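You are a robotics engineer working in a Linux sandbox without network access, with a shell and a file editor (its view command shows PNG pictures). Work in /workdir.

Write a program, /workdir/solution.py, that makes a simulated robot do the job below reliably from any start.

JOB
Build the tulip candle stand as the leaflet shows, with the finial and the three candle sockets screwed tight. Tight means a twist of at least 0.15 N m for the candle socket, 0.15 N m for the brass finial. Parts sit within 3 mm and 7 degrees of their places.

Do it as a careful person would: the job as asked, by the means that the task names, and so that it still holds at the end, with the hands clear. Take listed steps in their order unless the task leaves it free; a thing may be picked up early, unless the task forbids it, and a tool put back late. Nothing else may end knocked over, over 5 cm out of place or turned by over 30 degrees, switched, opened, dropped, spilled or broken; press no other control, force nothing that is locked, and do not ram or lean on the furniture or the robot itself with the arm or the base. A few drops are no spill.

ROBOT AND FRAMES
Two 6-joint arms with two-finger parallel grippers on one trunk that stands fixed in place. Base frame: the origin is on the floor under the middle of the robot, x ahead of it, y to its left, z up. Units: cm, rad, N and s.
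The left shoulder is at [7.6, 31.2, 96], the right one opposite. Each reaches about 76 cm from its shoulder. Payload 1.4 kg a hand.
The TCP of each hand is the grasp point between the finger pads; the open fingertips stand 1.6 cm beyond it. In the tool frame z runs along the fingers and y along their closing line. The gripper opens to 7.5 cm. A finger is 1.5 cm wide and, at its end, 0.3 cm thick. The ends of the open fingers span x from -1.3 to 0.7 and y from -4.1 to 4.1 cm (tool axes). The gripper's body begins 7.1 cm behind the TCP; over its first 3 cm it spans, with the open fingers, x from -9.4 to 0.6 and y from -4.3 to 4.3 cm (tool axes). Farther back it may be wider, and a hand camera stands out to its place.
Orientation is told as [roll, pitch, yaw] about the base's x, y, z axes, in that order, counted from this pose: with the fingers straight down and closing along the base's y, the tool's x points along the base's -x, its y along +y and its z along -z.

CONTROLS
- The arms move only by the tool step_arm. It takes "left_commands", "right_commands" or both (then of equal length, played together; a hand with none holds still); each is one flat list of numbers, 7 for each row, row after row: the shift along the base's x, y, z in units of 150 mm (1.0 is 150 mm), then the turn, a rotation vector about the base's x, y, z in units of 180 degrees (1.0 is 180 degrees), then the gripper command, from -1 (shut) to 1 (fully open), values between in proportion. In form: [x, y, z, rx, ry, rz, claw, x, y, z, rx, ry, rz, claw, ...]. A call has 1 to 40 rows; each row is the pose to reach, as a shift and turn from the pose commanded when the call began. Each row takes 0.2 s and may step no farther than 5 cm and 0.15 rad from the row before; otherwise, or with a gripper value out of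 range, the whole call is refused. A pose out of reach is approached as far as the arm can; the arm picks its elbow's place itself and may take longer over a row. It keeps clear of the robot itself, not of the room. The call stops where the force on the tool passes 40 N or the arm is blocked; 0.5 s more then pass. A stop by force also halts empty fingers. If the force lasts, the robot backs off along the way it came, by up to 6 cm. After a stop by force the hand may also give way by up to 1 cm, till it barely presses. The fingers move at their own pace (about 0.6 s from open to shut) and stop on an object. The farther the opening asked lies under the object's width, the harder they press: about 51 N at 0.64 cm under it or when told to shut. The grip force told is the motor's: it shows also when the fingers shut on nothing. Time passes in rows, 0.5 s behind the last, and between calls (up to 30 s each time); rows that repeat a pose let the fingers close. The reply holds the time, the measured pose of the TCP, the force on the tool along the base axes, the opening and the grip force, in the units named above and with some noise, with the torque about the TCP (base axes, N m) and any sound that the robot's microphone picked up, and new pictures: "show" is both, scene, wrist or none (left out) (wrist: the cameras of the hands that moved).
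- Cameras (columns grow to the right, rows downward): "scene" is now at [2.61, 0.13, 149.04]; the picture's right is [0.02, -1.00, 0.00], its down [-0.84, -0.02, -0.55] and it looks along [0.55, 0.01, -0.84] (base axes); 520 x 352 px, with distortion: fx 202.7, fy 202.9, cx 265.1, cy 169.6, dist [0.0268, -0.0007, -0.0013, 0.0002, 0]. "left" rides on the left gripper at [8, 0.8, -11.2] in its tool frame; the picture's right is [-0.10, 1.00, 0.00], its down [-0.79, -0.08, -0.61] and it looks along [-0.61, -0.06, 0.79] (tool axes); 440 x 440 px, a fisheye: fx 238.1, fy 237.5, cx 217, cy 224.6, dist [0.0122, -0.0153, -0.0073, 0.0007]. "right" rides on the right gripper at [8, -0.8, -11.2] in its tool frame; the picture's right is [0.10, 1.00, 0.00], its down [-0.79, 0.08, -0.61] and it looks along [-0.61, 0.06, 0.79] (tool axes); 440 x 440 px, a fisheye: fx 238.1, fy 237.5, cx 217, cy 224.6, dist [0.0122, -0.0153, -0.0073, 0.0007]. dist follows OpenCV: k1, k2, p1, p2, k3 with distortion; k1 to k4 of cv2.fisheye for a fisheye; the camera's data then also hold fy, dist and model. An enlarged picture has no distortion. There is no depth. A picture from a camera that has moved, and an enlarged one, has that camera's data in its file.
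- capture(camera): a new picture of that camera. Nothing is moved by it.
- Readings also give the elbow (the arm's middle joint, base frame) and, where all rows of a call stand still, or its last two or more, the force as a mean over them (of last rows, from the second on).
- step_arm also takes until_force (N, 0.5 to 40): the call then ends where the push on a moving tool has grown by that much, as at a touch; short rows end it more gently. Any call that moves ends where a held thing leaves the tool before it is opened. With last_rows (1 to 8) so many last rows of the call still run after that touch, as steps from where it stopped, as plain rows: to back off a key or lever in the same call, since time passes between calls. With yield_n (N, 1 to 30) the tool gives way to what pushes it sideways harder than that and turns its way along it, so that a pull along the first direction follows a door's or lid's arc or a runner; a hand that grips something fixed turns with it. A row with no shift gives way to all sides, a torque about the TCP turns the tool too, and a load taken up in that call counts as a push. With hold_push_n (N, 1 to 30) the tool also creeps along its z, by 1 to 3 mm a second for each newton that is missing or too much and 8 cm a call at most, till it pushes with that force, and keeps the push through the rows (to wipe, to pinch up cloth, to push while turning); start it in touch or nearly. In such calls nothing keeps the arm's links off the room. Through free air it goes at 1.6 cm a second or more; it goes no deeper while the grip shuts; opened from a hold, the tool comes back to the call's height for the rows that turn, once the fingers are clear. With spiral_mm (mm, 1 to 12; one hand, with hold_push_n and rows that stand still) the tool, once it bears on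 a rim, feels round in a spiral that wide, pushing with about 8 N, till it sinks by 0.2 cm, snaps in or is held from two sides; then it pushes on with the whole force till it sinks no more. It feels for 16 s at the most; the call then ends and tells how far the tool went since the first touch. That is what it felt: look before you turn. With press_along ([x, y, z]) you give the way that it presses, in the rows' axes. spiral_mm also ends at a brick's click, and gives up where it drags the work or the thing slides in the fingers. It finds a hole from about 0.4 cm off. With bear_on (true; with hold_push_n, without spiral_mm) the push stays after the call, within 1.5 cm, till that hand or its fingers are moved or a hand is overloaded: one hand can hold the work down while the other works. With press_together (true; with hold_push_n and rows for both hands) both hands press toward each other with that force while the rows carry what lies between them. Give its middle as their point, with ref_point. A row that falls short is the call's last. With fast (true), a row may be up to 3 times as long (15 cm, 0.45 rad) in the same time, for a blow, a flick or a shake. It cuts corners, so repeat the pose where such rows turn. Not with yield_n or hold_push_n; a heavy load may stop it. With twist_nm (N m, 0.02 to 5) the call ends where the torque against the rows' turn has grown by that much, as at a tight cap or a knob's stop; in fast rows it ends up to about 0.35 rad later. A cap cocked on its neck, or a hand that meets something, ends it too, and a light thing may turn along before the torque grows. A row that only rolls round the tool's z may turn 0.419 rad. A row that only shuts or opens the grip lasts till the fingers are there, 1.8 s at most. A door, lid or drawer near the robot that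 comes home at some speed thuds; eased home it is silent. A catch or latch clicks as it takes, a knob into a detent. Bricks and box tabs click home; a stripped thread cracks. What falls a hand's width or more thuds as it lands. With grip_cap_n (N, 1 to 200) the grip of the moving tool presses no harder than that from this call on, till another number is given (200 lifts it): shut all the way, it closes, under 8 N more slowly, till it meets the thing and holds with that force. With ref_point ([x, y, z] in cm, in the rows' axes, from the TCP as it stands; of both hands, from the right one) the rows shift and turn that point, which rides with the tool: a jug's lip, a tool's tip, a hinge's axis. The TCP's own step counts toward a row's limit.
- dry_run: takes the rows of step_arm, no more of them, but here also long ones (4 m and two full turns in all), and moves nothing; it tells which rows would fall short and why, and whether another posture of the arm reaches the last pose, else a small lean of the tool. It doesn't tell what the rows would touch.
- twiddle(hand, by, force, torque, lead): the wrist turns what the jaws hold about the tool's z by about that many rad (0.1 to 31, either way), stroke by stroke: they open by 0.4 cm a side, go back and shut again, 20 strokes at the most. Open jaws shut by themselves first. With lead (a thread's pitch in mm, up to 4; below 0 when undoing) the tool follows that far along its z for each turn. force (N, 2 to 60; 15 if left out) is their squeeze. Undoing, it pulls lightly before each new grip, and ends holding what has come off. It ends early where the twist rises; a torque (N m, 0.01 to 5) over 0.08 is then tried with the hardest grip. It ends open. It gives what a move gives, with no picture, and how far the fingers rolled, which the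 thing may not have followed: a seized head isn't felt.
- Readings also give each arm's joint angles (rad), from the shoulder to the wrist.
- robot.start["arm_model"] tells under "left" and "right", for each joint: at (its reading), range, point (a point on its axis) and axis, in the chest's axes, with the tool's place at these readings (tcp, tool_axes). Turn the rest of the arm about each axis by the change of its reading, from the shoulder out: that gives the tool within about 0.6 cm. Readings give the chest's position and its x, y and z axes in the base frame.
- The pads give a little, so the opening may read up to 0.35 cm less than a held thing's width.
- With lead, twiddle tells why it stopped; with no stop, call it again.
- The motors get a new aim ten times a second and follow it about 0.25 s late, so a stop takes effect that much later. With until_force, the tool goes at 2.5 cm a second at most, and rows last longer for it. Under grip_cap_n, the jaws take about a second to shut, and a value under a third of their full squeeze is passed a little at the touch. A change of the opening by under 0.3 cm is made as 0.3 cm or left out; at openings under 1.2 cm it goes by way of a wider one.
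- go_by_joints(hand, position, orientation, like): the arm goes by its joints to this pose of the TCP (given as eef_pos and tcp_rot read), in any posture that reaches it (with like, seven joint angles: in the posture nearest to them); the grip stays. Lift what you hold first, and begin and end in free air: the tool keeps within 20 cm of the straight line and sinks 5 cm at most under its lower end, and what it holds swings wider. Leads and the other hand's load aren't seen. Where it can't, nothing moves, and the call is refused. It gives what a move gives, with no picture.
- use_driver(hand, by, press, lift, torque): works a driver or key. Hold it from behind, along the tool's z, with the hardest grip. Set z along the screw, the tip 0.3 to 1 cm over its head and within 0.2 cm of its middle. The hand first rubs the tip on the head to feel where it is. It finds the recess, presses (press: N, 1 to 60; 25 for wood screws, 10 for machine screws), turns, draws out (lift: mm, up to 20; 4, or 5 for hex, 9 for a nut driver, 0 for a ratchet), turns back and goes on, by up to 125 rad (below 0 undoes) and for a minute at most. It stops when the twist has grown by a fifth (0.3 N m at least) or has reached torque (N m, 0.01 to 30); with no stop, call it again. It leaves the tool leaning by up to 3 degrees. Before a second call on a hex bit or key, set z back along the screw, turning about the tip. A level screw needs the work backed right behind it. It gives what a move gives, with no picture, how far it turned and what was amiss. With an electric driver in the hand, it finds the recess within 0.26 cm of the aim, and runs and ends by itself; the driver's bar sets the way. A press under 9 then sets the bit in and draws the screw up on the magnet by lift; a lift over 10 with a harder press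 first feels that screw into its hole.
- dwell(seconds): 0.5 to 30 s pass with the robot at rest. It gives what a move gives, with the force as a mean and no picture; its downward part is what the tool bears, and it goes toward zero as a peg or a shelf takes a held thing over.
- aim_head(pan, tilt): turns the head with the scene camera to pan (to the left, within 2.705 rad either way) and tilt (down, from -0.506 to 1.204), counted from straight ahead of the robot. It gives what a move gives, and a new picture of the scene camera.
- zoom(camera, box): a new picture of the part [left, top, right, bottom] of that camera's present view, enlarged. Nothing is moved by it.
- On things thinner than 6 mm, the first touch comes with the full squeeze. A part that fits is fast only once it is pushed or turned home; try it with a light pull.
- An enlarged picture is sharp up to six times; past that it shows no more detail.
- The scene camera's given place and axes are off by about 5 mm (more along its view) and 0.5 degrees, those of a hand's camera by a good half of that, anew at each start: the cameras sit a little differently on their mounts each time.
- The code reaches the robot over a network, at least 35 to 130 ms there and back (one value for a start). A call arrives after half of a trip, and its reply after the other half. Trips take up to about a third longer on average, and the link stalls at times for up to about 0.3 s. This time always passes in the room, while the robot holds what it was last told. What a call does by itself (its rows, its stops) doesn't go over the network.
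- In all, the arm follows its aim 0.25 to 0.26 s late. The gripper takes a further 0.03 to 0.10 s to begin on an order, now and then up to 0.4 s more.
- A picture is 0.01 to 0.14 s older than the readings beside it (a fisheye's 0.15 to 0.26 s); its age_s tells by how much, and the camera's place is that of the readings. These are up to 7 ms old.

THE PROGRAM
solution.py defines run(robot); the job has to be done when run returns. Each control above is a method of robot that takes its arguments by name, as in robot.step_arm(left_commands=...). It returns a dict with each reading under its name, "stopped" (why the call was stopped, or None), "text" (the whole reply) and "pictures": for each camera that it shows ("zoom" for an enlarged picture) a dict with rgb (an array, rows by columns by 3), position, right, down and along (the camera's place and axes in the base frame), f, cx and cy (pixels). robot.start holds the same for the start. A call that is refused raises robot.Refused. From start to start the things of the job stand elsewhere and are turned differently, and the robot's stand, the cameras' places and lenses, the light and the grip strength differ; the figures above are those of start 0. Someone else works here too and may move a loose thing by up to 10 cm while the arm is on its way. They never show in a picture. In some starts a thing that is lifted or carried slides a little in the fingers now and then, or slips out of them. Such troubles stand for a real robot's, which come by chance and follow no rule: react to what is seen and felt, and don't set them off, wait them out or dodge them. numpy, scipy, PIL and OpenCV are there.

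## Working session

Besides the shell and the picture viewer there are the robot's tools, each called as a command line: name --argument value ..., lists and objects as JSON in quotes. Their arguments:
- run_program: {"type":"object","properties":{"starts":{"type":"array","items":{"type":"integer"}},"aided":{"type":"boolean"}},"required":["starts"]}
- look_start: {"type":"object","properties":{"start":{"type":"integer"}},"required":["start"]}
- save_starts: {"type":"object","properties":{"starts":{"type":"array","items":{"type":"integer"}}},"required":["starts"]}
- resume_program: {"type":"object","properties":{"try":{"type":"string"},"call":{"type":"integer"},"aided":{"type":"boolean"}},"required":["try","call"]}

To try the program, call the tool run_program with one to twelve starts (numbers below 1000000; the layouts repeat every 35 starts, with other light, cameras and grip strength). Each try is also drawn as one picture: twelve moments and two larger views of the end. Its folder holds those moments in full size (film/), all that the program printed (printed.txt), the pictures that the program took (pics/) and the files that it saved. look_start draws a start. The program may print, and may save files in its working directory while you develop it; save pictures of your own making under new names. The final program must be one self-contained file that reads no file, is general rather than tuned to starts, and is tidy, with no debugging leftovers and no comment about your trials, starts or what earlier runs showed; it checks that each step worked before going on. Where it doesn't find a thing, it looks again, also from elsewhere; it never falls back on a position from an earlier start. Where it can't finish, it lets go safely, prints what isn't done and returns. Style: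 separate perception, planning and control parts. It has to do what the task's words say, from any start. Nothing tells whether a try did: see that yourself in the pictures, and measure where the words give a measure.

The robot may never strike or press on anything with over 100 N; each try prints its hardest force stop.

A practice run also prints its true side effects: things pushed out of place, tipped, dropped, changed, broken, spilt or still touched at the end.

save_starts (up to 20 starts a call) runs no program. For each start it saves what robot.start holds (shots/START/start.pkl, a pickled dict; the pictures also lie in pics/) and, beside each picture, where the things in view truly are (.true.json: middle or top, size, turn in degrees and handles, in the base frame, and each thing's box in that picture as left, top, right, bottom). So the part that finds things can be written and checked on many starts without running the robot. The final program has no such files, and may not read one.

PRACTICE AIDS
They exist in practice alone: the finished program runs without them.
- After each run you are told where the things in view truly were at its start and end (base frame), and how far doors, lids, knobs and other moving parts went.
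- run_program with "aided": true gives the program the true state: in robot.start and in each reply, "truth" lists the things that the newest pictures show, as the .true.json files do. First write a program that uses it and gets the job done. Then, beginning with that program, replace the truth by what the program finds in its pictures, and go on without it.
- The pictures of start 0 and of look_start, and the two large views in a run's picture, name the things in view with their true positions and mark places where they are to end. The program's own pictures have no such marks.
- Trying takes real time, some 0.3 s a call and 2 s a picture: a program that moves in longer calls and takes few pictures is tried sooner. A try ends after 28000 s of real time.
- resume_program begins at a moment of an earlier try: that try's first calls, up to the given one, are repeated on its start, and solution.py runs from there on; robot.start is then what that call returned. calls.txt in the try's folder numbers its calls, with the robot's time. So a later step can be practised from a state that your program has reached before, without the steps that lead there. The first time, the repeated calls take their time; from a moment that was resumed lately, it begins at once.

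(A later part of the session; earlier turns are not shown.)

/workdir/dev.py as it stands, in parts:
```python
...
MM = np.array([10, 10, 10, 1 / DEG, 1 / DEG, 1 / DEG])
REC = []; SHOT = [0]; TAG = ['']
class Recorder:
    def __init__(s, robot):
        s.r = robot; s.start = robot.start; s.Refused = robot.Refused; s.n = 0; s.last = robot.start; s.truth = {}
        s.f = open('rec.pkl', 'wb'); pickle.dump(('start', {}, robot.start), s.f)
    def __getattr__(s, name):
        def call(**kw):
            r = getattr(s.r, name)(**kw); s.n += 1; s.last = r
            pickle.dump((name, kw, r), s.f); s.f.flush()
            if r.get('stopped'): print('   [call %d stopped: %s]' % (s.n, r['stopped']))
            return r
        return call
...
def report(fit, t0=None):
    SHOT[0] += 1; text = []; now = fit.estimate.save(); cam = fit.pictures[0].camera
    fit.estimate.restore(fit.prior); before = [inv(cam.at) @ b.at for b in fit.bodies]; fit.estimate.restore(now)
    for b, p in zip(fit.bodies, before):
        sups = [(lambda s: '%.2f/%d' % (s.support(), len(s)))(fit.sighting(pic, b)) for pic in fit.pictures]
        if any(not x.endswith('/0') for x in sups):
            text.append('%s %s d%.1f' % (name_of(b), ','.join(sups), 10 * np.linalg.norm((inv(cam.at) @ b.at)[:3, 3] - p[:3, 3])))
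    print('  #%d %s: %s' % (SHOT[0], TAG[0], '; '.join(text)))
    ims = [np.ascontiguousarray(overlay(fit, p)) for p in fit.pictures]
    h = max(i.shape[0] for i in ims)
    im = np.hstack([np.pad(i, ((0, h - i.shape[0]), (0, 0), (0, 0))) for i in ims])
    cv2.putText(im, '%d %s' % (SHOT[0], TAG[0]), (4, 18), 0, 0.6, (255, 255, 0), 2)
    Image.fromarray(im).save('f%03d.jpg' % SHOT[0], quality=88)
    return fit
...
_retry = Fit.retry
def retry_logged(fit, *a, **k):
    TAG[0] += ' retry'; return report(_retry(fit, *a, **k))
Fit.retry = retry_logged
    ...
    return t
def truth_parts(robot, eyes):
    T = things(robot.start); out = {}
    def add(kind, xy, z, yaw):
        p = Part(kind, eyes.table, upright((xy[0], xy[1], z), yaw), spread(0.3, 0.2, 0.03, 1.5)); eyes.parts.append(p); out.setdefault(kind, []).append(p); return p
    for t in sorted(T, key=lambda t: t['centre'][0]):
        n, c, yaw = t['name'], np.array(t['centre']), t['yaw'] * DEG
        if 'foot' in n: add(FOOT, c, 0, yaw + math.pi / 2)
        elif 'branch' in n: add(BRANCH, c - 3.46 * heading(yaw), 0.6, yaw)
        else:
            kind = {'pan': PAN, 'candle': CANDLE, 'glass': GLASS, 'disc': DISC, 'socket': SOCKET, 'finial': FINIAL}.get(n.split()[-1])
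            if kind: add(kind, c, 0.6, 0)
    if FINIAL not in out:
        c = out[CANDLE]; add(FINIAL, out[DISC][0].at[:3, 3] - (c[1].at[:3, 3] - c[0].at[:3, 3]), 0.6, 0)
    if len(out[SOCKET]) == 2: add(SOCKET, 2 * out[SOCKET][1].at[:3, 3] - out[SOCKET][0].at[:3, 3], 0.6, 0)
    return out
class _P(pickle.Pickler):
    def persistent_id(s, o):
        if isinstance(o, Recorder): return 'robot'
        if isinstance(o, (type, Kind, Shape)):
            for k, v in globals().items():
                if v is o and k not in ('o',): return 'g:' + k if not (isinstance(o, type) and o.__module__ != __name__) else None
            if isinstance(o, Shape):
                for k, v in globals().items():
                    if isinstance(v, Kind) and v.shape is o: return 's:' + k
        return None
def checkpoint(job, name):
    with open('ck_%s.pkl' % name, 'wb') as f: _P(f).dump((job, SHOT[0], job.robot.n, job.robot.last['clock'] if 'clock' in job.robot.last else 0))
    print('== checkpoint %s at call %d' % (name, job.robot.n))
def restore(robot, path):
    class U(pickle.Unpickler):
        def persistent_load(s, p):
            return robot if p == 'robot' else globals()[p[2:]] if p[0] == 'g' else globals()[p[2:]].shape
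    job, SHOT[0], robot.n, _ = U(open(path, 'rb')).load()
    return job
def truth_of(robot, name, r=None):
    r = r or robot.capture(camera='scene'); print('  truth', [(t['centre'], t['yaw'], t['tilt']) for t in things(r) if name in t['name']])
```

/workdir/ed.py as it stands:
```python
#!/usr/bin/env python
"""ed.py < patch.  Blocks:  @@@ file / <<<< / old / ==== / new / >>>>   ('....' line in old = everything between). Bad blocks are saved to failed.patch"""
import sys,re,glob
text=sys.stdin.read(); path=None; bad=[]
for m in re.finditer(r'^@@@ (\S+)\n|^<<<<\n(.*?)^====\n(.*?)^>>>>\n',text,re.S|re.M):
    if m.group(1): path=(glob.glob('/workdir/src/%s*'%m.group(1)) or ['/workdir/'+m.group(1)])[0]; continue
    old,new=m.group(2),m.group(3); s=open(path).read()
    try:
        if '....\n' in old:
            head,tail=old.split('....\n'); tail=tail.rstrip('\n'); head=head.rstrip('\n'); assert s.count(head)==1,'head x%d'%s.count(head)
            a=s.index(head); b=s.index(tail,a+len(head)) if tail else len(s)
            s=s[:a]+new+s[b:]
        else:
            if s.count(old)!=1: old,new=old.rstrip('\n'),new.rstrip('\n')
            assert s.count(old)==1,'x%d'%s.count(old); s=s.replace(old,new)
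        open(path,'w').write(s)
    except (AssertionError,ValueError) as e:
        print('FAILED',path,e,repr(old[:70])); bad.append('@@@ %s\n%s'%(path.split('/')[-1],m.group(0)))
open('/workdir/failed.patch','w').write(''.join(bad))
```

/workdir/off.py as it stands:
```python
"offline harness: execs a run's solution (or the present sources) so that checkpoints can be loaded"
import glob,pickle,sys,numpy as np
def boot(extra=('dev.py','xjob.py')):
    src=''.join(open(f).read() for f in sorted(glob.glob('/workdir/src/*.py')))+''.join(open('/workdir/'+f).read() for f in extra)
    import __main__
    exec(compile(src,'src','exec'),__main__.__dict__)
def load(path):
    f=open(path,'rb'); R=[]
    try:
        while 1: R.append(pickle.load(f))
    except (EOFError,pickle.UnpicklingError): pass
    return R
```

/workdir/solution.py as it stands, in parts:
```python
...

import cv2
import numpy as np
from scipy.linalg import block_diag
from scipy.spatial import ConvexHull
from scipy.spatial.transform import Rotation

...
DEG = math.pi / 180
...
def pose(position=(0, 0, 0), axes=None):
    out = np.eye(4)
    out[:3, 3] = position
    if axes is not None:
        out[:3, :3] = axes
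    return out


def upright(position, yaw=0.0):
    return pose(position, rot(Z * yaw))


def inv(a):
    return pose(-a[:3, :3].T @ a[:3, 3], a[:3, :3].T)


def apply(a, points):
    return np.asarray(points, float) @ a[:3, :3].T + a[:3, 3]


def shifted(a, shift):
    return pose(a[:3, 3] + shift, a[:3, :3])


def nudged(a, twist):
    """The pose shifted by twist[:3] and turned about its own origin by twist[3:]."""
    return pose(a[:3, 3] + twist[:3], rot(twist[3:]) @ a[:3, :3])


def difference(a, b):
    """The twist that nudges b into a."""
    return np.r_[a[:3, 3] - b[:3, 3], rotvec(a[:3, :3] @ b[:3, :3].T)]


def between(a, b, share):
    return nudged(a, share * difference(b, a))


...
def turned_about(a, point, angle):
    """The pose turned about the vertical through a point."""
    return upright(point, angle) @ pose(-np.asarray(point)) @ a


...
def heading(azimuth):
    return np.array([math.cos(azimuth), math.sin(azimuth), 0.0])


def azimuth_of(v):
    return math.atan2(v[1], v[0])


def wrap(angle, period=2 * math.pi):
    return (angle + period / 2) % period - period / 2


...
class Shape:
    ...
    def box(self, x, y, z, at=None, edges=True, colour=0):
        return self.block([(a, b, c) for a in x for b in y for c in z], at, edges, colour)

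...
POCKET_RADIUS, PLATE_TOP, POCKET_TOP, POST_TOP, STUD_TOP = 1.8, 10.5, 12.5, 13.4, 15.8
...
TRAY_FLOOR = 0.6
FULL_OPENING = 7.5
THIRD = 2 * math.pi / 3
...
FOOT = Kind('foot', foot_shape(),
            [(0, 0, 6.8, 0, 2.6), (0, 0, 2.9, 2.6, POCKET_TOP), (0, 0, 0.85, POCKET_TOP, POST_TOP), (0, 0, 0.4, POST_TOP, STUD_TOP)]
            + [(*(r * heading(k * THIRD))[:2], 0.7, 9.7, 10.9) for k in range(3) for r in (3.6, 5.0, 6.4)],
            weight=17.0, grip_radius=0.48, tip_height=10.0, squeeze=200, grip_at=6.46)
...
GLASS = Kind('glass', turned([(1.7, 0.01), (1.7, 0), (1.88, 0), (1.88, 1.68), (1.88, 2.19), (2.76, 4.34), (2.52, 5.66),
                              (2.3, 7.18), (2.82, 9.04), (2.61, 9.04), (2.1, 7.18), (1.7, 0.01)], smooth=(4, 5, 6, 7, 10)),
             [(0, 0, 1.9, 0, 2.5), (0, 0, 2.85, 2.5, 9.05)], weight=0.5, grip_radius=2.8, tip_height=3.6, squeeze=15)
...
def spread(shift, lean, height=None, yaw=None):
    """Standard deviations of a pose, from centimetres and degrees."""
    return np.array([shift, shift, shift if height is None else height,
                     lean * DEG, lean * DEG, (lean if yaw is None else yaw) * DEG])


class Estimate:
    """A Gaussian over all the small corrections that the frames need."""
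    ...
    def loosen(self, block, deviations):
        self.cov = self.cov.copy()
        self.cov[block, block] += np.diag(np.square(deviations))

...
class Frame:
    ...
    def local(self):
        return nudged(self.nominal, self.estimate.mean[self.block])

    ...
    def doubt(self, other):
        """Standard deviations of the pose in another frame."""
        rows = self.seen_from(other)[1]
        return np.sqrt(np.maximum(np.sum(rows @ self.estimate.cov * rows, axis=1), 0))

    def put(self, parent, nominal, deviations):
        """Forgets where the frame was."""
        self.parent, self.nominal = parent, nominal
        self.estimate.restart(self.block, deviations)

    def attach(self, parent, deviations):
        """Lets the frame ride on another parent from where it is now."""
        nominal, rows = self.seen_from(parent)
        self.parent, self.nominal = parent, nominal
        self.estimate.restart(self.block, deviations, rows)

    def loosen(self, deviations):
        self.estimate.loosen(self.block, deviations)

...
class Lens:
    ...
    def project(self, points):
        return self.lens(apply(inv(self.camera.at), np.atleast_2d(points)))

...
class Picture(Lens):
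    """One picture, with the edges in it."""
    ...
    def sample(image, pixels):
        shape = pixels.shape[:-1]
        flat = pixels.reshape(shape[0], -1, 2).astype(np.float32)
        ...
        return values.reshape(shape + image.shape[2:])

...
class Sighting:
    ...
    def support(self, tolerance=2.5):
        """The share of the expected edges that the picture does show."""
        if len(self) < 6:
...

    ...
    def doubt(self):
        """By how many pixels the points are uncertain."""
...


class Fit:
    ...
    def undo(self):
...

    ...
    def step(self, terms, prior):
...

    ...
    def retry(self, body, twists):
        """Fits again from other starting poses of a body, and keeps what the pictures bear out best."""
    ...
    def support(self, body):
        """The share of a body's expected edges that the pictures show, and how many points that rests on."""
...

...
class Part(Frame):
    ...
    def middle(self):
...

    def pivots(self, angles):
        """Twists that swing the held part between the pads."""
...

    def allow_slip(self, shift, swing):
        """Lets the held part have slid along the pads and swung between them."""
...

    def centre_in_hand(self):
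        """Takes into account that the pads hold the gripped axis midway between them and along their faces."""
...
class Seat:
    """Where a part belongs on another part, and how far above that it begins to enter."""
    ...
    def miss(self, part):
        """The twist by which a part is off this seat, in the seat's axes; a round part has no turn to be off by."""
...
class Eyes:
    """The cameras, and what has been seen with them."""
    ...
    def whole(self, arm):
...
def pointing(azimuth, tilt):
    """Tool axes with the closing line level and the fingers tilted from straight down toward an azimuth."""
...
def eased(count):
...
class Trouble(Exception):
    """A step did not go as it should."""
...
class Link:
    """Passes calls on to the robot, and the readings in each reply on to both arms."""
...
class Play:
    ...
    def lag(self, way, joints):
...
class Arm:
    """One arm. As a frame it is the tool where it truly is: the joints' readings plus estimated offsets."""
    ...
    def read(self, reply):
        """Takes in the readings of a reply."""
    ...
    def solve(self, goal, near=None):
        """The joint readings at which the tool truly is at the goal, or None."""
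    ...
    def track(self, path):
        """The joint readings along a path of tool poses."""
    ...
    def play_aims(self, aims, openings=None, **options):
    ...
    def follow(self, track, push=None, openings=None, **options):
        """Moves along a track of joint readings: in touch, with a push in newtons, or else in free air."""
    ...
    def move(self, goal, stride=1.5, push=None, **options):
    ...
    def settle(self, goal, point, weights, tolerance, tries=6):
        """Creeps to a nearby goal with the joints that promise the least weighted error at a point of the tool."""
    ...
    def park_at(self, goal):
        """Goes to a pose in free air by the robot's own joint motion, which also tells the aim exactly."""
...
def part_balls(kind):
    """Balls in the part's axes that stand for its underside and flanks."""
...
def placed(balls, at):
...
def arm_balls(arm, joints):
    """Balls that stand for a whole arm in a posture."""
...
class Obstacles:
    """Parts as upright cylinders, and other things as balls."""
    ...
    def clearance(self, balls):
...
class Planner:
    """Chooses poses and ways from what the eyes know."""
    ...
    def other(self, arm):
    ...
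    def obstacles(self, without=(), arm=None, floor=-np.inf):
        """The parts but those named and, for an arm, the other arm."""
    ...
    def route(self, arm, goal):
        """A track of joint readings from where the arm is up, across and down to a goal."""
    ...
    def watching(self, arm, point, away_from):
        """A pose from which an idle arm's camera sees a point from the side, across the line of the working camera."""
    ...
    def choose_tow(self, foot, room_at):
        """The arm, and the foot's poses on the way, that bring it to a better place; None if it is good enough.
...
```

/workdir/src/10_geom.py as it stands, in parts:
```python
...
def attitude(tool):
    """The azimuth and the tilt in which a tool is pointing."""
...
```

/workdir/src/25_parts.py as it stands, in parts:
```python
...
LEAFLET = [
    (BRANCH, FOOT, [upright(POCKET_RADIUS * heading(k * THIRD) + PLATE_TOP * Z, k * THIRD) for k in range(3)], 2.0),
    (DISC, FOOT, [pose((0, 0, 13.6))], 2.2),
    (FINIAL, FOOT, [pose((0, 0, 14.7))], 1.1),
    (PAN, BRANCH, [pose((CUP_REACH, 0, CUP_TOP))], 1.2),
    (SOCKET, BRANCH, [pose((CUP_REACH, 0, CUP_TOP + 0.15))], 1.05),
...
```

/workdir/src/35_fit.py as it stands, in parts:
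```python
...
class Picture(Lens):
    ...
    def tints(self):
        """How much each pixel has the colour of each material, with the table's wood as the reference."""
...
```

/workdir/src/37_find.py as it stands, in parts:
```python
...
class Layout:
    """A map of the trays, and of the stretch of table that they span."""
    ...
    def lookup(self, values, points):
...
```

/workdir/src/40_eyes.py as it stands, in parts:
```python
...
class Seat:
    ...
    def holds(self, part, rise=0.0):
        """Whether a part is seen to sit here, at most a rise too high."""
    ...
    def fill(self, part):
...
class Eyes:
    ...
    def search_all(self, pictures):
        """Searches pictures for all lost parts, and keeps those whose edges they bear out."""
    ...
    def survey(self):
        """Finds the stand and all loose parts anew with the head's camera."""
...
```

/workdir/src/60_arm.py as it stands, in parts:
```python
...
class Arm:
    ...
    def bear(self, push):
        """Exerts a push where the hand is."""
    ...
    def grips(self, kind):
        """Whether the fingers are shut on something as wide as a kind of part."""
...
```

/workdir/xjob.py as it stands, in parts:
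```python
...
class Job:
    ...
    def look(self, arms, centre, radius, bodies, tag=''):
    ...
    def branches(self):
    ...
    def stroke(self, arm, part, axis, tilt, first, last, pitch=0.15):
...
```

```bash
cd /workdir; ./ed.py <<'EOF'
@@@ 50
<<<<
def hand_balls(opening):
====
def holding_at(part, seat, height, azimuth):
    """The tool's pose that holds its part a height above a seat."""
    there = seat.at @ pose(height * Z)
    if part.kind.round:
        there = there @ upright((0, 0, 0), azimuth - attitude(there @ inv(part.local))[0])
    return there @ inv(part.local)


def hand_balls(opening):
>>>>
<<<<
        return Obstacles(bodies, other and arm_balls(other, other.joints), self.eyes.table.at[2, 3] + floor)
====
        return Obstacles(bodies, other and arm_balls(other, other.joints), self.eyes.level + floor)

    @staticmethod
    def rest_pose(arm):
        return pose((22, 42 * arm.sign, 99), pointing(0.3 * arm.sign, 25 * DEG))

    def viewpoint(self, arm, point, turn=0.0, tilt=15 * DEG, back=11.0):
        """A pose, above all the parts, from which an arm's camera overlooks a point."""
        azimuth = self.bearing(arm, point) + turn
        for extra in range(0, 25, 2):
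            at = pose(np.r_[point[:2], self.top() + 5.5] - (back + extra) * heading(azimuth), pointing(azimuth, tilt))
            if arm.chain.room(arm.solve(at)) > 0.15:
                return at
        raise Trouble('the %s arm has no viewpoint' % arm.side)

    def top(self):
        """How high the stand reaches."""
        return max([self.eyes.level + STUD_TOP] + [part.at[2, 3] + part.kind.height for part in self.eyes.stand])

    def hover(self, seat):
        """The height above a seat at which a part is clear of the stand, wherever that may have been pushed."""
        return max(seat.entry + 1.8, self.top() + 0.8 - seat.at[2, 3])

    @staticmethod
    def way_up(arm, height):
        """A track that lifts the tool by a height; where that is out of reach, it also draws back and tilts."""
        start = arm.at
        back = -heading(attitude(start)[0])
        for lift in (height, 0.7 * height, 0.4 * height):
            for slant in (0, 0.3, 0.6, 1.0):
                try:
                    return arm.track(line(start, nudged(start, np.r_[lift * (Z + slant * back), -0.25 * slant * start[:3, 1]]), 0.8))
                except Trouble:
                    continue
        return [arm.joints]
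>>>>
<<<<
    def choose_hold(self, arm, part, seat, tilts):
....
    def site_cost(self
====
    def comfort(self, arm, tools, heights, opening, room, lead=0.0):
        """For each tool pose, how well an arm manages it at some heights above; it likes to point a lead past its bearing."""
        scores = []
        for tool in tools:
            turn = wrap(attitude(tool)[0] - self.bearing(arm, tool[:3, 3]))
            ease = self.ease(arm, [shifted(tool, h * Z) for h in heights], opening, room) if abs(turn) < 1.75 else -1
            scores.append(ease - 0.2 * (turn - lead) ** 2 if ease > 0 else -np.inf)
        return np.array(scores)

    def choose_hold(self, arm, part, seat):
        """A score, and the tilt and the azimuth with which an arm best picks a part up to take it to a seat."""
        kind, room, best = part.kind, self.obstacles([part], floor=TRAY_FLOOR - 0.7), (-np.inf, None, None)
        turn = azimuth_of(seat.at[:3, 0]) - azimuth_of(part.at[:3, 0])
        for rank, tilt in enumerate(TILTS):
            if best[0] > 1.95 - 0.1 * rank:
                break
            here = self.comfort(arm, [grasp(kind, part.at, a, tilt) for a in AZIMUTHS], (0, kind.lift), kind.opening, room)
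            if np.isfinite(here).any():
                there = self.comfort(arm, [grasp(kind, seat.at, a + turn, tilt) for a in AZIMUTHS],
                                     (0, max(self.hover(seat), kind.lift)), kind.opening, room)
                scores = here + (there.max() if kind.round else there) - 0.1 * rank
                if scores.max() > best[0]:
                    best = scores.max(), tilt, AZIMUTHS[np.argmax(scores)]
        return best

    def choose_fetch(self, seat, parts):
        """The arm, the part, the tilt and the azimuth with which to fill a seat; near parts are taken first."""
        pairs = sorted(((arm, part) for arm in self.arms for part in parts),
                       key=lambda pair: np.linalg.norm((pair[1].middle - pair[0].chain.base)[:2]))
        best = -np.inf, None
        for arm, part in pairs:
            score, tilt, azimuth = self.choose_hold(arm, part, seat)
            if score > best[0]:
                best = score, (arm, part, tilt, azimuth)
            if best[0] > 0.9:
                break
        if best[1] is None:
            raise Trouble('no arm can take a %s to its place' % seat.kind)
        return best[1]

    def choose_azimuth(self, arm, seat):
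        """The azimuth from which an arm best sets the part that it holds on a seat."""
        part = arm.held
        azimuths = AZIMUTHS if part.kind.round else AZIMUTHS[:1]
        scores = self.comfort(arm, [holding_at(part, seat, 0, a) for a in azimuths], (0, self.hover(seat)), part.kind.opening,
                              self.obstacles([part]), 0.7 * part.kind.screws)
        if part.kind.round and not np.isfinite(scores).any():
            raise Trouble('the %s cannot be set down as it is held' % part.kind)
        return azimuths[np.argmax(scores)]

    def choose_seat(self, seats):
        """The seat to fill next: the farthest, so that no hand has to reach over what is mounted."""
        arm = min(self.arms, key=lambda arm: min([np.linalg.norm(part.middle - arm.chain.base) for part in self.eyes.loose
                                                  if part.kind is seats[0].kind], default=0))
        return max(seats, key=lambda seat: np.linalg.norm(apply(seat.at, seat.kind.grip_point) - arm.chain.base))

    def choose_spot(self, arm):
        """A tool pose that sets the held part down on a free place."""
        part, layout = arm.held, self.eyes.layout
        room = self.obstacles([part])
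        spots = np.array([(*(tray + (x, y)), 0) for tray in layout.trays for x in range(-12, 13, 2) for y in range(-10, 11, 2)])
        options = []
        for spot in spots[layout.lookup(layout.on_tray, spots) > part.kind.size + 1]:
            there = Seat(part.kind, self.eyes.table, pose(spot + TRAY_FLOOR * Z), 0)
            tool = holding_at(part, there, 0, self.bearing(arm, spot))
            tool = turned_about(tool, spot, self.bearing(arm, spot) - attitude(tool)[0])
            gap = min([room.clearance(placed(part_balls(part.kind), tool @ part.local))]
                      + [np.linalg.norm(spot[:2] - holder[:2]) - 2 - part.kind.size for holder in self.eyes.holders])
            options.append((min(gap, 3) - 0.02 * np.linalg.norm(spot[:2] - arm.at[:2, 3]), tool))
        for _, tool in sorted(options, key=lambda option: -option[0]):
            if self.ease(arm, [tool, shifted(tool, part.kind.lift * Z)], part.kind.opening, room) > 0.1:
                return tool
        raise Trouble('there is no free place for the %s' % part.kind)

>>>>
<<<<
    def choose_stroke(self, arm, part, at, tilts):
....
====
    def free_to_turn(self, arm, kind, tools, room):
        return [self.ease(arm, [tool, shifted(tool, 1.2 * Z)], kind.opening, room) > 0.1 for tool in tools]

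    def first_stroke(self, arm, seat):
        """How far an arm can turn the part that it holds on a seat clockwise."""
        angles = np.arange(1, 19) * 10 * DEG
        tools = [turned_about(arm.at, seat.at[:3, 3], -angle) for angle in angles]
        return angles[max(0, [*self.free_to_turn(arm, seat.kind, tools, self.obstacles([arm.held])), False].index(False) - 1)]

    def choose_stroke(self, arm, seat):
        """A score, the tilt, the first azimuth and the angle of the best strokes by which an arm can screw a part in."""
        kind, room, best = seat.kind, self.obstacles([seat.part]), (-np.inf, None, None, None)
        turns = self.bearing(arm, seat.at[:3, 3]) + np.arange(90, -91, -10) * DEG
        for tilt in np.arange(5, 41, 5) * DEG:
            if best[0] > math.pi - tilt:
                break
            first = 0
            for last, free in enumerate(self.free_to_turn(arm, kind, [grasp(kind, seat.at, a, tilt) for a in turns], room)):
                first = first if free else last + 1
                if last > first + 2 and turns[first] - turns[last] - tilt > best[0]:
                    best = turns[first] - turns[last] - tilt, tilt, turns[first], turns[first] - turns[last]
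        return best

>>>>
<<<<
def grasp(kind, at, azimuth, tilt):
====
AZIMUTHS = np.arange(-180, 180, 10) * DEG
TILTS = np.array([30, 35, 25, 40, 20, 45]) * DEG


def grasp(kind, at, azimuth, tilt):
>>>>
@@@ 40
<<<<
        self.parts = []
====
        self.parts, self.holders = [], []
>>>>
EOF
cat > src/70_skills.py <<'EOF'


# =====================================================================================
# Control: handling the parts
# =====================================================================================

TIGHT = 0.3


class Hands:
    """What the arms do with the parts, each move checked by the cameras or by feel."""

    def __init__(self, eyes, plan):
        self.eyes, self.plan = eyes, plan
        self.watchers = []

    def go(self, arm, goal, opening=None):
        arm.opening = opening or arm.opening
        arm.follow(self.plan.route(arm, goal))

    def rest(self, arm):
        goal = self.plan.rest_pose(arm)
        if np.linalg.norm(arm.at[:3, 3] - goal[:3, 3]) > 5:
            self.go(arm, goal)

    def withdraw(self, arm, height):
        arm.follow(self.plan.way_up(arm, height))

    def calibrate(self, arm, tray):
        """Learns how an arm's readings and camera are off, by looking at a tray and at the foot."""
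        eyes, foot = self.eyes, self.eyes.foot
        self.go(arm, self.plan.viewpoint(arm, np.r_[tray, 0]), FULL_OPENING)
        eyes.fit([eyes.whole(arm)], [arm, *(part for part in eyes.loose if np.linalg.norm(part.middle[:2] - tray) < 20)])
        for turn, opening in ((30 * DEG, FULL_OPENING), (-30 * DEG, 3.0)):
            self.go(arm, self.plan.viewpoint(arm, foot.at[:3, 3], turn * arm.sign, 35 * DEG, 7), opening)
            if opening == FULL_OPENING:
                foot.loosen(spread(2, 0, 0, 2))
                self.confirm(eyes.fit([eyes.whole(arm)], [arm, foot]), foot)
            self.confirm(eyes.look([arm], (foot.at[:3, 3] + 12 * Z + arm.at[:3, 3]) / 2, 7), foot)

    @staticmethod
    def confirm(fit, part, least=CLEAR):
        if fit.support(part)[0] < least:
            fit.undo()
            raise Trouble('the %s is not where it was' % part.kind)

    def approach(self, arm, part, goal, lift):
        """Brings the open fingers straight down round a part; goal tells the tool's pose from where the part is seen."""
        kind = part.kind
        centre = lambda: apply(part.at, (3, 0, 11) if kind is FOOT else (kind.middle + kind.grip_point) / 2)
        radius = 1.25 * min(kind.size, 5)
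        self.go(arm, shifted(goal(), lift * Z), kind.opening)
        part.loosen(spread(0.15, 0, 0, 0.1 if kind.round else 1))
        for _ in range(3):
            self.confirm(self.eyes.look([arm], centre() + Z, max(7, radius)), part)
            off = np.linalg.norm(goal()[:2, 3] - arm.at[:2, 3])
            if off > 0.3:
                arm.move(shifted(goal(), lift * Z), 0.5)
            if off < 0.8:
                break
        arm.move(goal(), 0.5)
        if arm.at[2, 3] > goal()[2, 3] + 0.7:
            raise Trouble('the fingers met something on their way to the %s' % kind)
        self.confirm(self.eyes.look([arm], centre(), max(4.5, radius)), part, 0.25)
        arm.settle(goal(), 0 * Z, np.array([1, 1, 0.7, 4, 4, 4]), 0.13)

    def clasp(self, arm, kind, squeeze):
        arm.grip(0, squeeze)
        if not arm.grips(kind):
            arm.grip(0)
        if not arm.grips(kind):
            raise Trouble('the fingers missed the %s' % kind)

    def pick(self, arm, part, tilt, azimuth):
        kind = part.kind
        yaw = lambda: 0.0 if kind.round else azimuth_of(part.at[:3, 0])
        azimuth -= yaw()
        self.approach(arm, part, lambda: grasp(kind, part.at, azimuth + yaw(), tilt), kind.lift)
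        self.clasp(arm, kind, kind.squeeze)
        if part.shape is not kind.shape:
            self.eyes.holders.append(part.at[:3, 3])
        part.attach(arm, np.r_[0.05, 0.3, 0.05, np.array([2, 1, 2]) * DEG])
        arm.held, part.shape = part, kind.shape
        part.centre_in_hand()
        arm.move(shifted(arm.at, 3 * Z), 0.4)
        self.check_load(arm, self.eyes.look([arm], part.middle, max(4, 1.3 * kind.size)))

    def check_load(self, arm, fit):
        """Makes sure that the held part is seen as it lies in the fingers."""
        part = arm.held
        if not arm.grips(part.kind):
            raise Trouble('the %s has slipped' % part.kind)
        if fit.support(part)[0] < 0.4:
            slides = [np.r_[-step * part.local[:3, 2], 0, 0, 0] for step in (0.4, 0.8)]
            fit.retry(part, part.pivots(np.array([-14, -7, 7, 14]) * DEG) + slides)
            self.confirm(fit, part, 0.22)

    def inspect(self, part, seat, radius):
        """Looks at a part and at its seat together."""
        kind = part.kind
        mouth, under = apply(seat.at, (0, 0, min(seat.entry, 2.5))), apply(part.at, (min(1, kind.grip_at), 0, min(kind.height / 2, 2)))
        return self.eyes.look(self.watchers, (mouth + under) / 2, max(radius, np.linalg.norm(mouth - under) / 2 + 2.5))

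    def align(self, arm, seat, azimuth, height=None, tolerance=0.06, tries=6):
        part = arm.held
        height = seat.miss(part)[2] if height is None else height
        weights = np.array([1, 1, 0.25, 3.5, 3.5, 0.3 if part.kind.round else 3.5])
        arm.settle(holding_at(part, seat, height, azimuth), part.local[:3, 3], weights, tolerance, tries)

    def line_up(self, arm, seat, azimuth):
        """Brings the held part to just above its seat, with the other hand's camera watching from the side."""
        part, watcher = arm.held, self.plan.other(arm)
        self.rest(watcher)
        self.go(arm, holding_at(part, seat, self.plan.hover(seat), azimuth))
        view = self.plan.watching(watcher, apply(seat.at, (0, 0, min(seat.entry, 4))), arm.camera.at[:3, 3])
        self.watchers = [arm] if view is None else [arm, watcher]
        if view is not None:
            self.go(watcher, view, FULL_OPENING)
        self.eyes.foot.loosen(spread(0.15, 0, 0, 0.7))
        if seat.parent is not self.eyes.foot:
            seat.parent.loosen(spread(0.01, 0.3))
        part.allow_slip(0.15, 3 * DEG)
        fit = self.inspect(part, seat, 7)
        self.confirm(fit, self.eyes.foot, 0.28)
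        self.check_load(arm, fit)
        if np.hypot(*seat.miss(part)[:2]) > 0.4:
            arm.move(holding_at(part, seat, seat.miss(part)[2], azimuth), 0.4)
        arm.move(holding_at(part, seat, seat.entry + 1.1, azimuth), 0.5)
        self.poise(arm, seat, azimuth)

    def poise(self, arm, seat, azimuth):
        """Sets the held part exactly over its seat."""
        part = arm.held
        arm.move(holding_at(part, seat, seat.entry + 0.45, azimuth), 0.3)
        part.allow_slip(0.05, DEG)
        self.check_load(arm, self.inspect(part, seat, 4.5))
        self.align(arm, seat, azimuth, seat.entry + 0.3, 0.12 if part.kind is GLASS else 0.06)

    def lower(self, arm, seat, azimuth):
        """Lets the held part down on its seat, or on the first turn of its thread, and presses lightly."""
        part = arm.held
        end = seat.entry - 0.3 if part.kind.screws else 0.0
        stops = (seat.entry - 1.5, 3.3, 2.0) if part.kind is GLASS else (seat.entry - 0.4, seat.entry - 1.1)
        for attempt in range(4):
            for height in [stop for stop in stops if stop > end + 0.4] + [end]:
                arm.move(shifted(arm.at, (height - seat.miss(part)[2]) * Z), 0.25, arm.bearing_force)
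                if seat.miss(part)[2] > height + 0.45:
                    break
                if part.kind is GLASS and height == 3.3:
                    self.check_load(arm, self.inspect(part, seat, 5.5))
                if height > end:
                    self.align(arm, seat, azimuth, None, 0.09, 2)
            arm.bear(-2.0 * Z)
            part.allow_slip(0.05, 4 * DEG)
            self.eyes.foot.loosen(spread(0.03, 0, 0, 0.3))
            self.check_load(arm, self.inspect(part, seat, 4.5))
            if seat.miss(part)[2] < end + (0.2 if part.kind.screws else 0.3) and np.hypot(*seat.miss(part)[:2]) < 0.35:
                return
            arm.move(shifted(arm.at, (seat.entry + 0.9 - seat.miss(part)[2]) * Z), 0.3)
            self.poise(arm, seat, azimuth)
        raise Trouble('the %s does not go on its place' % part.kind)

    def let_go(self, arm, seat):
        part = arm.held
        arm.bear(0 * Z)
        part.attach(seat.parent, spread(0.05, 1))
        arm.held = None
        seat.fill(part)
        arm.grip(part.kind.opening)

    def check_seated(self, seat):
        """Makes sure that a part that was let go sits where it belongs."""
        part = seat.part
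        last = part.local
        home = seat.local @ upright((0, 0, 0), azimuth_of((inv(seat.local) @ last)[:3, 0]) * part.kind.round)
        part.put(seat.parent, home, spread(0.12, 2, 0.12, 0.1 if part.kind.round else 2))
        self.eyes.foot.loosen(spread(0.05, 0, 0, 0.5))
        fit = self.inspect(part, seat, max(5, 1.4 * part.kind.size))
        if fit.support(part)[0] < 0.45:
            fit.retry(part, [difference(last, home)])
        if fit.support(part)[0] < 0.25:
            self.eyes.lose(part)
            raise Trouble('the %s is not to be seen on its place' % part.kind)
        if not seat.holds(part):
            raise Trouble('the %s does not sit right' % part.kind)

    def turn(self, arm, seat, angle):
        """Turns the gripped part clockwise, by an angle or until it is tight; tells the twist that it takes."""
        axis, start, parts = seat.at[:3, 3], arm.at, math.ceil(angle / (65 * DEG))
        for index in range(parts):
            shares = (index + eased(math.ceil(angle / parts / 0.1) + 1)) / parts
            arm.follow(arm.track([turned_about(start, axis, -share * angle) for share in shares]), -1.5 * Z)
            twist = arm.torque[2]
            if twist > TIGHT:
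                break
        return twist

    def start_thread(self, arm, seat):
        """Turns the held part until its thread has taken; tells whether it now resists a light pull."""
        self.rest(self.plan.other(arm))
        self.watchers = [arm]
        self.turn(arm, seat, self.plan.first_stroke(arm, seat))
        before = arm.at
        arm.bear(2.5 * Z)
        return arm.at[2, 3] - before[2, 3] < 0.4

    def swing(self, arm, seat, azimuth, tilt):
        """Takes the open fingers round a screwed part to another azimuth and tilt."""
        at = pose((*seat.at[:2, 3], seat.part.at[2, 3]))
        now, leaning = attitude(arm.at)
        bearing = self.plan.bearing(arm, at[:3, 3])
        now, azimuth = (bearing + wrap(angle - bearing) for angle in (now, azimuth))
        count = math.ceil(max(abs(azimuth - now), abs(tilt - leaning)) / 0.1) + 3
        arm.follow(arm.track([grasp(seat.kind, at, now + t * (azimuth - now), leaning + t * (tilt - leaning))
                              for t in eased(count)]))

    def screw(self, arm, seat):
        """Screws a part in, stroke by stroke. The squeeze limits the twist, and is raised until the part is tight."""
        part, kind = seat.part, seat.kind
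        _, tilt, first, angle = self.plan.choose_stroke(arm, seat)
        if tilt is None:
            raise Trouble('there is no room to turn the %s' % kind)
        squeeze, twist, heights = kind.squeeze, 0.0, []
        for count in range(round(22 * math.pi / angle)):
            self.swing(arm, seat, first, tilt)
            if count % 3 == 0 or twist > 0.15:
                part.loosen(spread(0.02, 0.3, 0.15, 0))
                self.eyes.foot.loosen(spread(0.08, 0, 0, 0.7))
                self.confirm(self.inspect(part, seat, 5), part, 0.25)
                heights.append(seat.miss(part)[2])
                if twist > TIGHT and heights[-1] < 0.2:
                    return self.swing(arm, seat, first - angle / 2, max(tilt, 20 * DEG))
                if twist > TIGHT:
                    raise Trouble('the %s binds before it is down' % kind)
                if twist > 0.15 or max(heights[-2:]) < 0.1:
                    squeeze += 7
            arm.settle(grasp(kind, pose((*seat.at[:2, 3], part.at[2, 3])), first, tilt), 0 * Z,
                       np.array([1, 1, 0.5, 3, 3, 0.3]), 0.2, 3)
            self.clasp(arm, kind, squeeze)
            twist = self.turn(arm, seat, angle)
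            arm.bear(0 * Z)
            arm.grip(kind.opening)
        raise Trouble('the %s does not get tight' % kind)

    def put_down(self, arm):
        """Sets the held part on a free place and lets it go."""
        part, tool = arm.held, self.plan.choose_spot(arm)
        self.go(arm, shifted(tool, 2.5 * Z))
        arm.move(tool, 0.3, arm.bearing_force)
        arm.bear(-2.0 * Z)
        arm.bear(0 * Z)
        part.attach(self.eyes.table, spread(0.3, 2))
        arm.held = None
        arm.grip(part.kind.opening)
        self.withdraw(arm, part.kind.lift)

    def tow(self, arm, tilt, poses):
        """Draws the foot through some poses by the end of a bracket, lifting it just enough to ease it along."""
        foot = self.eyes.foot
        turn = round(wrap(azimuth_of(poses[0][:3, 0]) - azimuth_of(foot.at[:3, 0])) / THIRD) * THIRD
        foot.nominal = foot.nominal @ upright((0, 0, 0), turn)
        self.approach(arm, foot, lambda: grasp(FOOT, foot.at, azimuth_of(foot.at[:3, 0]) + math.pi, tilt), 3.5)
        self.clasp(arm, FOOT, FOOT.squeeze)
        hold = inv(foot.at) @ arm.at
        try:
            arm.bear(8 * Z)
            for leg in range(3):
                tools = [at @ hold for at in poses[6 * leg:6 * leg + 7]]
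                path = [between(a, b, t) for a, b in zip(tools[:-1], tools[1:])
                        for t in np.linspace(0, 1, 1 + math.ceil(np.linalg.norm((a - b)[:3, 3]) / 0.45))[1:]]
                if path:
                    arm.follow(arm.track(path), 8 * Z + 5 * poses[6][:3, 0] * (leg == 1))
        finally:
            at = arm.at @ inv(hold)
            arm.slacken(upright((*at[:2, 3], foot.at[2, 3]), azimuth_of(at[:3, 0])) @ hold)
            at = arm.at @ inv(hold)
            foot.put(self.eyes.table, upright((*at[:2, 3], 0), azimuth_of(at[:3, 0])), spread(0.5, 0.02, 0.01, 3))
            arm.grip(3.5)
        self.withdraw(arm, 4.5)
        self.confirm(self.eyes.look([arm], foot.at[:3, 3] + 10 * Z, 8), foot)
EOF
cat > src/80_job.py <<'EOF'


# =====================================================================================
# The job
# =====================================================================================

class Job:
    """Goes through the leaflet, and starts a step over where it did not work."""

    ATTEMPTS = 6

    def __init__(self, robot):
        estimate, link = Estimate(), Link(robot)
        self.arms = [Arm(link, side, estimate) for side in ('left', 'right')]
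        self.eyes = Eyes(link, estimate, self.arms)
        self.plan = Planner(self.eyes, self.arms)
        self.hands = Hands(self.eyes, self.plan)
        self.seats = {}

    def insist(self, step, *arguments):
        """Does a step; after trouble it takes the hands away, looks at everything again and starts the step over."""
        for attempt in range(self.ATTEMPTS):
            try:
                if attempt:
                    self.recover(keep_hold=attempt % 2 == 1)
                return step(*arguments)
            except Trouble as trouble:
                print('Trouble:', trouble)
        raise Trouble('no attempt worked')

    def free_hands(self, keep_hold=False):
        """Takes both hands clear of the work."""
        for arm in self.arms:
            part = arm.held
            if part and arm.width < 0.25:
                arm.held = None
                self.eyes.lose(part)
            if not arm.held and arm.opening == 0:
                arm.grip(arm.width + 1.6)
            arm.bear(arm.bearing_force)
            self.hands.withdraw(arm, float(np.clip(self.plan.top() + 3 - arm.at[2, 3], 0, 7)) + 1)
        for arm in sorted(self.arms, key=lambda arm: arm.held is not None):
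            if arm.held and not (keep_hold and arm.grips(arm.held.kind)):
                self.hands.put_down(arm)
            self.hands.rest(arm)

    def recover(self, keep_hold):
        if self.eyes.layout:
            self.free_hands(keep_hold)
            self.eyes.survey()

    def need(self, kind):
        """The parts of a kind that stand ready; if none is known, it looks for them with every camera."""
        eyes = self.eyes
        ready = lambda: [part for part in eyes.parts if part.kind is kind and not part.seat]
        places = [*eyes.layout.trays, np.mean(eyes.layout.trays, axis=0)]
        for arm, place in zip(self.arms * 2, places + places[-1:]):
            if not ready():
                self.hands.go(arm, self.plan.viewpoint(arm, np.r_[place, 0]), FULL_OPENING)
                eyes.search_all([eyes.whole(arm)])
                self.hands.rest(arm)
        if not ready():
            raise Trouble('no %s is to be seen' % kind)
        return ready()

    def look_round(self):
        for arm in self.arms:
            arm.park_at(self.plan.rest_pose(arm))
        for pan, tilt in ((0.0, 1.0), (0.0, 0.85), (0.25, 1.1), (-0.25, 1.1)):
            if self.eyes.map_table(pan, tilt):
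                self.eyes.survey()
                return self.need(FOOT)
        raise Trouble('the trays are not to be seen')

    def calibrate(self, arm, tray):
        self.need(FOOT)
        self.hands.calibrate(arm, tray)
        self.hands.rest(arm)

    def place_foot(self):
        """Brings the foot to where both arms will reach all its branches."""
        self.need(FOOT)
        for _ in range(2):
            tow = self.plan.choose_tow(self.eyes.foot, self.eyes.layout.room)
            if tow:
                self.hands.rest(self.plan.other(tow[0]))
                self.hands.tow(*tow)

    def mount(self, seat):
        """Puts a part on a seat, screws it tight if it is of that kind, and checks it."""
        hands, plan, kind = self.hands, self.plan, seat.kind
        self.need(FOOT)
        arm = next((arm for arm in self.arms if arm.held), None)
        if seat.part and kind.screws:
            arm = max(self.arms, key=lambda arm: plan.choose_stroke(arm, seat)[0])
            _, tilt, first, angle = plan.choose_stroke(arm, seat)
            hands.watchers = [arm]
            hands.approach(arm, seat.part, lambda: grasp(kind, seat.part.at, first - angle / 2, max(tilt, 20 * DEG)), kind.lift)
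        else:
            if arm is None:
                parts = [seat.part] if seat.part else self.need(kind)
                arm, part, tilt, azimuth = plan.choose_fetch(seat, parts)
                hands.pick(arm, part, tilt, azimuth)
                seat.fill(None)
            azimuth = plan.choose_azimuth(arm, seat)
            hands.line_up(arm, seat, azimuth)
            hands.lower(arm, seat, azimuth)
            if kind.screws and not hands.start_thread(arm, seat):
                raise Trouble('the thread of the %s has not taken' % kind)
            hands.let_go(arm, seat)
        if kind.screws:
            hands.screw(arm, seat)
        hands.withdraw(arm, kind.lift)
        hands.check_seated(seat)
        seat.done = True

    def build(self):
        if not self.seats:
            self.insist(self.look_round)
            for arm, tray in zip(self.arms, self.eyes.layout.trays):
                self.insist(self.calibrate, arm, tray)
            self.insist(self.place_foot)
        for kind, carrier, places, entry in LEAFLET:
            if kind not in self.seats:
                self.seats[kind] = [Seat(kind, part, place, entry)
                                    for part in self.eyes.stand if part.kind is carrier for place in places]
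            while seats := [seat for seat in self.seats[kind] if not seat.done]:
                self.insist(self.mount, self.plan.choose_seat(seats))

    def finish(self):
        """Takes the hands clear, and tells what is left undone."""
        for _ in range(3):
            try:
                self.free_hands()
                break
            except Trouble as trouble:
                print('Trouble:', trouble)
        undone = [(kind.count - sum(seat.done for seat in self.seats.get(kind, [])), kind) for kind, *_ in LEAFLET]
        undone = ['%d x %s' % entry for entry in undone if entry[0]]
        print('Not done: ' + ', '.join(undone) if undone else 'The candle stand is built.')


def run(robot):
    job = Job(robot)
    try:
        job.build()
    except Trouble as trouble:
        print('Giving up:', trouble)
    job.finish()
EOF
./ed.py <<'EOF'
@@@ 60
<<<<
    def grip(self, opening, squeeze=None):
====
    def slacken(self, goal):
        """Eases off all pushes, toward a pose in which the tool is borne by what it holds."""
        joints = self.track([goal])[0]
        end, self.way, self.lead = joints + self.play.lag(0, joints), np.zeros(6), np.zeros(6)
        self.play_aims([self.aim + (end - self.aim) * share for share in eased(6)])

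    def grip(self, opening, squeeze=None):
>>>>
@@@ 40
<<<<
    def map_table(self, pan, tilt):
....
    def lose(self
====
    def map_table(self, pan, tilt):
        """Turns the head and maps the trays; tells whether both are in view."""
        picture = self.picture(None, self.link.call('aim_head', pan=pan, tilt=tilt)['pictures']['scene'])
        outlines = Layout.outlines(picture, self.level)
        self.layout = Layout(outlines) if len(outlines) == 2 else None
        return self.layout is not None

>>>>
@@@ 37
<<<<
    def __init__(self, picture, level):
....
    @classmethod
    def depth(
====
    def __init__(self, outlines):
        corners = np.round([cv2.boxPoints(box) for box in outlines]).astype(np.int32)
        self.trays = sorted((self.CORNER + self.CELL * np.array(box[0][::-1]) for box in outlines), key=lambda at: -at[1])
        self.on_tray, self.within = self.depth(corners), self.depth([cv2.convexHull(np.vstack(corners))])

    @classmethod
    def outlines(cls, picture, level):
        """The rectangles, in cells, of the two largest patches in a picture that look like trays."""
        cells = np.stack(np.meshgrid(*map(np.arange, cls.SIZE), indexing='ij'), axis=2).reshape(-1, 2)
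        pixels = picture.project(np.c_[cls.CORNER + cls.CELL * cells, np.full(len(cells), level + 1.0)])
        grey = (Picture.sample(picture.tints['tray'], pixels.reshape(*cls.SIZE, 2)) > 0.6).astype(np.uint8)
        grey = cv2.morphologyEx(grey, cv2.MORPH_OPEN, np.ones((2, 2), np.uint8))
        patches = cv2.findContours(grey, cv2.RETR_EXTERNAL, cv2.CHAIN_APPROX_SIMPLE)[0]
        boxes = [cv2.minAreaRect(patch) for patch in sorted(patches, key=cv2.contourArea, reverse=True)]
        return [box for box in boxes if 18 < min(box[1]) * cls.CELL and max(box[1]) * cls.CELL < 42
                and 28 < cls.CORNER[0] + box[0][1] * cls.CELL < 66][:2]

>>>>
EOF
python - <<'EOF'
s=open('/workdir/dev.py').read()
a=s.index('def truth_parts'); b=s.index('class _P(')
s=s[:a]+s[b:]
a=s.index('def truth_of')
s=s[:a]
s=s.replace("pickle.dump((name, kw, r), s.f); s.f.flush()","pickle.dump((name, kw, packed(r)), s.f); s.f.flush(); watch(s, r)")
s=s.replace("class Recorder:",'''def packed(r):
    if not r.get('pictures'): return r
    return dict(r, pictures={k: dict(p, rgb=cv2.imencode('.png', np.ascontiguousarray(p['rgb']))[1].tobytes()) for k, p in r['pictures'].items()})
def watch(s, r):
    for line in r.get('text', '').splitlines():
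        if any(w in line.lower() for w in ('sound', 'heard', 'crack', 'thud', 'click')): print('   [call %d: %s]' % (s.n, line[:150]))
class Recorder:''')
s=s.replace("print('  #%d %s: %s' % (SHOT[0], TAG[0], '; '.join(text)))","print('  #%d %s: %s' % (SHOT[0], TAG[0], '; '.join(text[:5])))")
s=s.replace("    SHOT[0] += 1; text = []","    if not fit.bodies: return fit\n    TAG[0] = '>'.join([f.name for f in traceback.extract_stack() if f.name in TRACED][-2:]) + TAG[0][-6:] * TAG[0].endswith(' retry') * (t0 == 1)\n    SHOT[0] += 1; text = []")
s=s.replace("return report(_retry(fit, *a, **k))","return report(_retry(fit, *a, **k), 1)")
s+='''
TRACED = 'survey need calibrate approach pick line_up poise lower check_seated screw tow final_check'.split()
JOB = [None]
def traced(cls, name, after):
    inner = getattr(cls, name)
    def outer(self, *a, **k):
        out = inner(self, *a, **k); text = after(self, out, *a, **k)
        if text: print('   ', name, text)
        return out
    setattr(cls, name, outer)
def F(v): return np.array2string(np.asarray(v, float), precision=1, suppress_small=True, separator=' ')
traced(Hands, 'inspect', lambda s, out, part, seat, r: 'miss %s sd %s' % (F(seat.miss(part) * MM), F(part.doubt(seat.parent)[:3] * 10)))
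traced(Hands, 'align', lambda s, out, arm, seat, *a: F(seat.miss(arm.held) * MM))
traced(Hands, 'clasp', lambda s, out, arm, kind, sq: 'w %.2f sq %d' % (arm.width, sq) if not (kind.screws and sq == kind.squeeze and arm.held is None and kind in [p.kind for p in s.eyes.stand]) else '')
traced(Hands, 'turn', lambda s, out, arm, seat, angle: '%d deg T %s f %s w %.2f' % (angle / DEG, arm.torque, F(arm.force), arm.width))
traced(Hands, 'start_thread', lambda s, out, arm, seat: '%s miss %s f %s' % (out, F(seat.miss(arm.held) * MM), F(arm.force)))
traced(Planner, 'choose_fetch', lambda s, out, *a: '%s at %s tilt %d az %d' % (out[0].side, F(out[1].at[:3, 3]), out[2] / DEG + .5, out[3] / DEG))
traced(Planner, 'choose_tow', lambda s, out, *a: out and '%s %s' % (out[0].side, [(F(p[:2, 3]), round(azimuth_of(p[:3, 0]) / DEG)) for p in out[2][::6]]))
traced(Planner, 'choose_stroke', lambda s, out, arm, seat: out[1] and '%s tilt %d angle %d' % (arm.side, out[1] / DEG + .5, out[3] / DEG + .5))
traced(Eyes, 'survey', lambda s, out: 'lost %s foot %s' % ([p.kind for p in s.lost], F(s.foot.at[:3, 3])))
_insist = Job.insist; COUNT = [0]
def insist(job, step, *a):
    name = step.__name__ if step.__name__ != 'mount' else '%s%d' % (a[0].kind.name.split()[-1], sum(s.done for s in job.seats[a[0].kind]) + 1)
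    if step.__name__ == 'mount': checkpoint(job, name)
    print('STEP', name, 'clock %.0f' % job.robot.last.get('clock', 0), F(a[0].at[:3, 3]) if step.__name__ == 'mount' else ''); sys.stdout.flush()
    if STOP_AT and name == STOP_AT: raise Trouble('dev stop')
    return _insist(job, step, *a)
Job.insist = insist
STOP_AT = None
def run(robot):
    robot = Recorder(robot)
    if robot.start['clock'] > 0: job = restore(robot, open('/workdir/resume.txt').read().strip())
    else: job = Job(robot); job.robot = robot
    try: job.build()
    except Trouble as trouble: print('Giving up:', trouble)
    job.finish(); print('clock', robot.last.get('clock'))
'''
s=s.replace("""                    if isinstance(v, Kind) and v.shape is o: return 's:' + k""","""                    if isinstance(v, Kind) and v.shape is o: return 's:' + k
                    if isinstance(v, Kind) and v.stored is o: return 't:' + k""")
s=s.replace("else globals()[p[2:]].shape","else globals()[p[2:]].shape if p[0] == 's' else globals()[p[2:]].stored")
s=s.replace("if v is o and k not in ('o',)","if v is o and (k.isupper() or isinstance(o, type))")
open('/workdir/dev.py','w').write(s)
s=open('/workdir/off.py').read()
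s=s.replace("extra=('dev.py','xjob.py')","extra=('dev.py',)").replace("    return R","""    import cv2
    for _,_,r in R:
        for p in (r.get('pictures') or {}).values():
            if isinstance(p['rgb'],bytes) and pics: p['rgb']=cv2.imdecode(np.frombuffer(p['rgb'],np.uint8),1)
    return R""").replace("def load(path)","def load(path,pics=True)")
open('/workdir/off.py','w').write(s)
EOF
cat > lint.py <<'EOF'
"finds undefined global names and unknown attributes in solution.py"
import ast,builtins,sys,symtable
src=open('/workdir/solution.py').read(); tree=ast.parse(src)
top=symtable.symtable(src,'s','exec'); known={s.get_name() for s in top.get_symbols() if s.is_assigned() or s.is_imported() or s.is_namespace()}|set(dir(builtins))
used=set()
def walk(t):
    for s in t.get_symbols():
        if s.is_referenced() and (s.is_global() or t is top):
            used.add(s.get_name())
            if s.get_name() not in known: print('undefined',s.get_name(),'in',t.get_name())
    for c in t.get_children(): walk(c)
walk(top)
print('unused globals',sorted(known-set(dir(builtins))-used-{'run'}))
attrs={n.attr for n in ast.walk(tree) if isinstance(n,ast.Attribute) and isinstance(n.ctx,ast.Load)}
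defs={f.name for c in tree.body if isinstance(c,ast.ClassDef) for f in c.body if isinstance(f,ast.FunctionDef)}
sets={n.attr for n in ast.walk(tree) if isinstance(n,ast.Attribute) and isinstance(n.ctx,ast.Store)}|{n.id for c in tree.body if isinstance(c,ast.ClassDef) for a in c.body if isinstance(a,ast.Assign) for n in ast.walk(a) if isinstance(n,ast.Name)}
print('unused members',sorted(x for x in (defs|sets)-attrs if not x.startswith('__')))
import numpy as np,cv2,math,os,time,pickle,traceback
lib=set().union(*map(dir,(np,np.linalg,np.ndarray,cv2,math,list,dict,str,set,os,time,pickle,traceback,sys,sys.stdout)))
print('unknown attrs',sorted(attrs-defs-sets-lib))
print('long lines',sum(len(l)>130 for l in src.splitlines()))
EOF
cat > mk.sh <<'EOF'
#!/bin/bash
cd /workdir; cat src/*.py "$@" > solution.py; python -m py_compile solution.py && python lint.py
EOF
./mk.sh dev.py; python a7.py 5 2>&1 | tail -5 | cut -c1-200
```

```text
undefined self in top
undefined part in top
unused globals ['COUNT', 'JOB', 'REC', 'os', 'things', 'time']
unused members ['colour', 'np', 'persistent_id', 'truth']
unknown attrs ['as_euler', 'as_matrix', 'as_rotvec', 'equations', 'from_euler', 'from_matrix', 'fromarray']
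long lines 17
5 9.6s lost [] median [-0.08 -0.15] worst []
  #2 : left 0.85/176 d3.2; branch 0.52/261 d10.9; branch 0.53/257 d9.6; branch 0.54/254 d8.6; disc 0.82/188 d11.9
   1.2s median [ 0.09 -0.33] worst []
  #3 : right 0.85/176 d4.2; glass 0.55/229 d3.8; glass 0.53/425 d6.4; glass 0.62/383 d9.2; pan 0.66/377 d10.4
   2.1s median [ 0.1  -0.21] worst []
```

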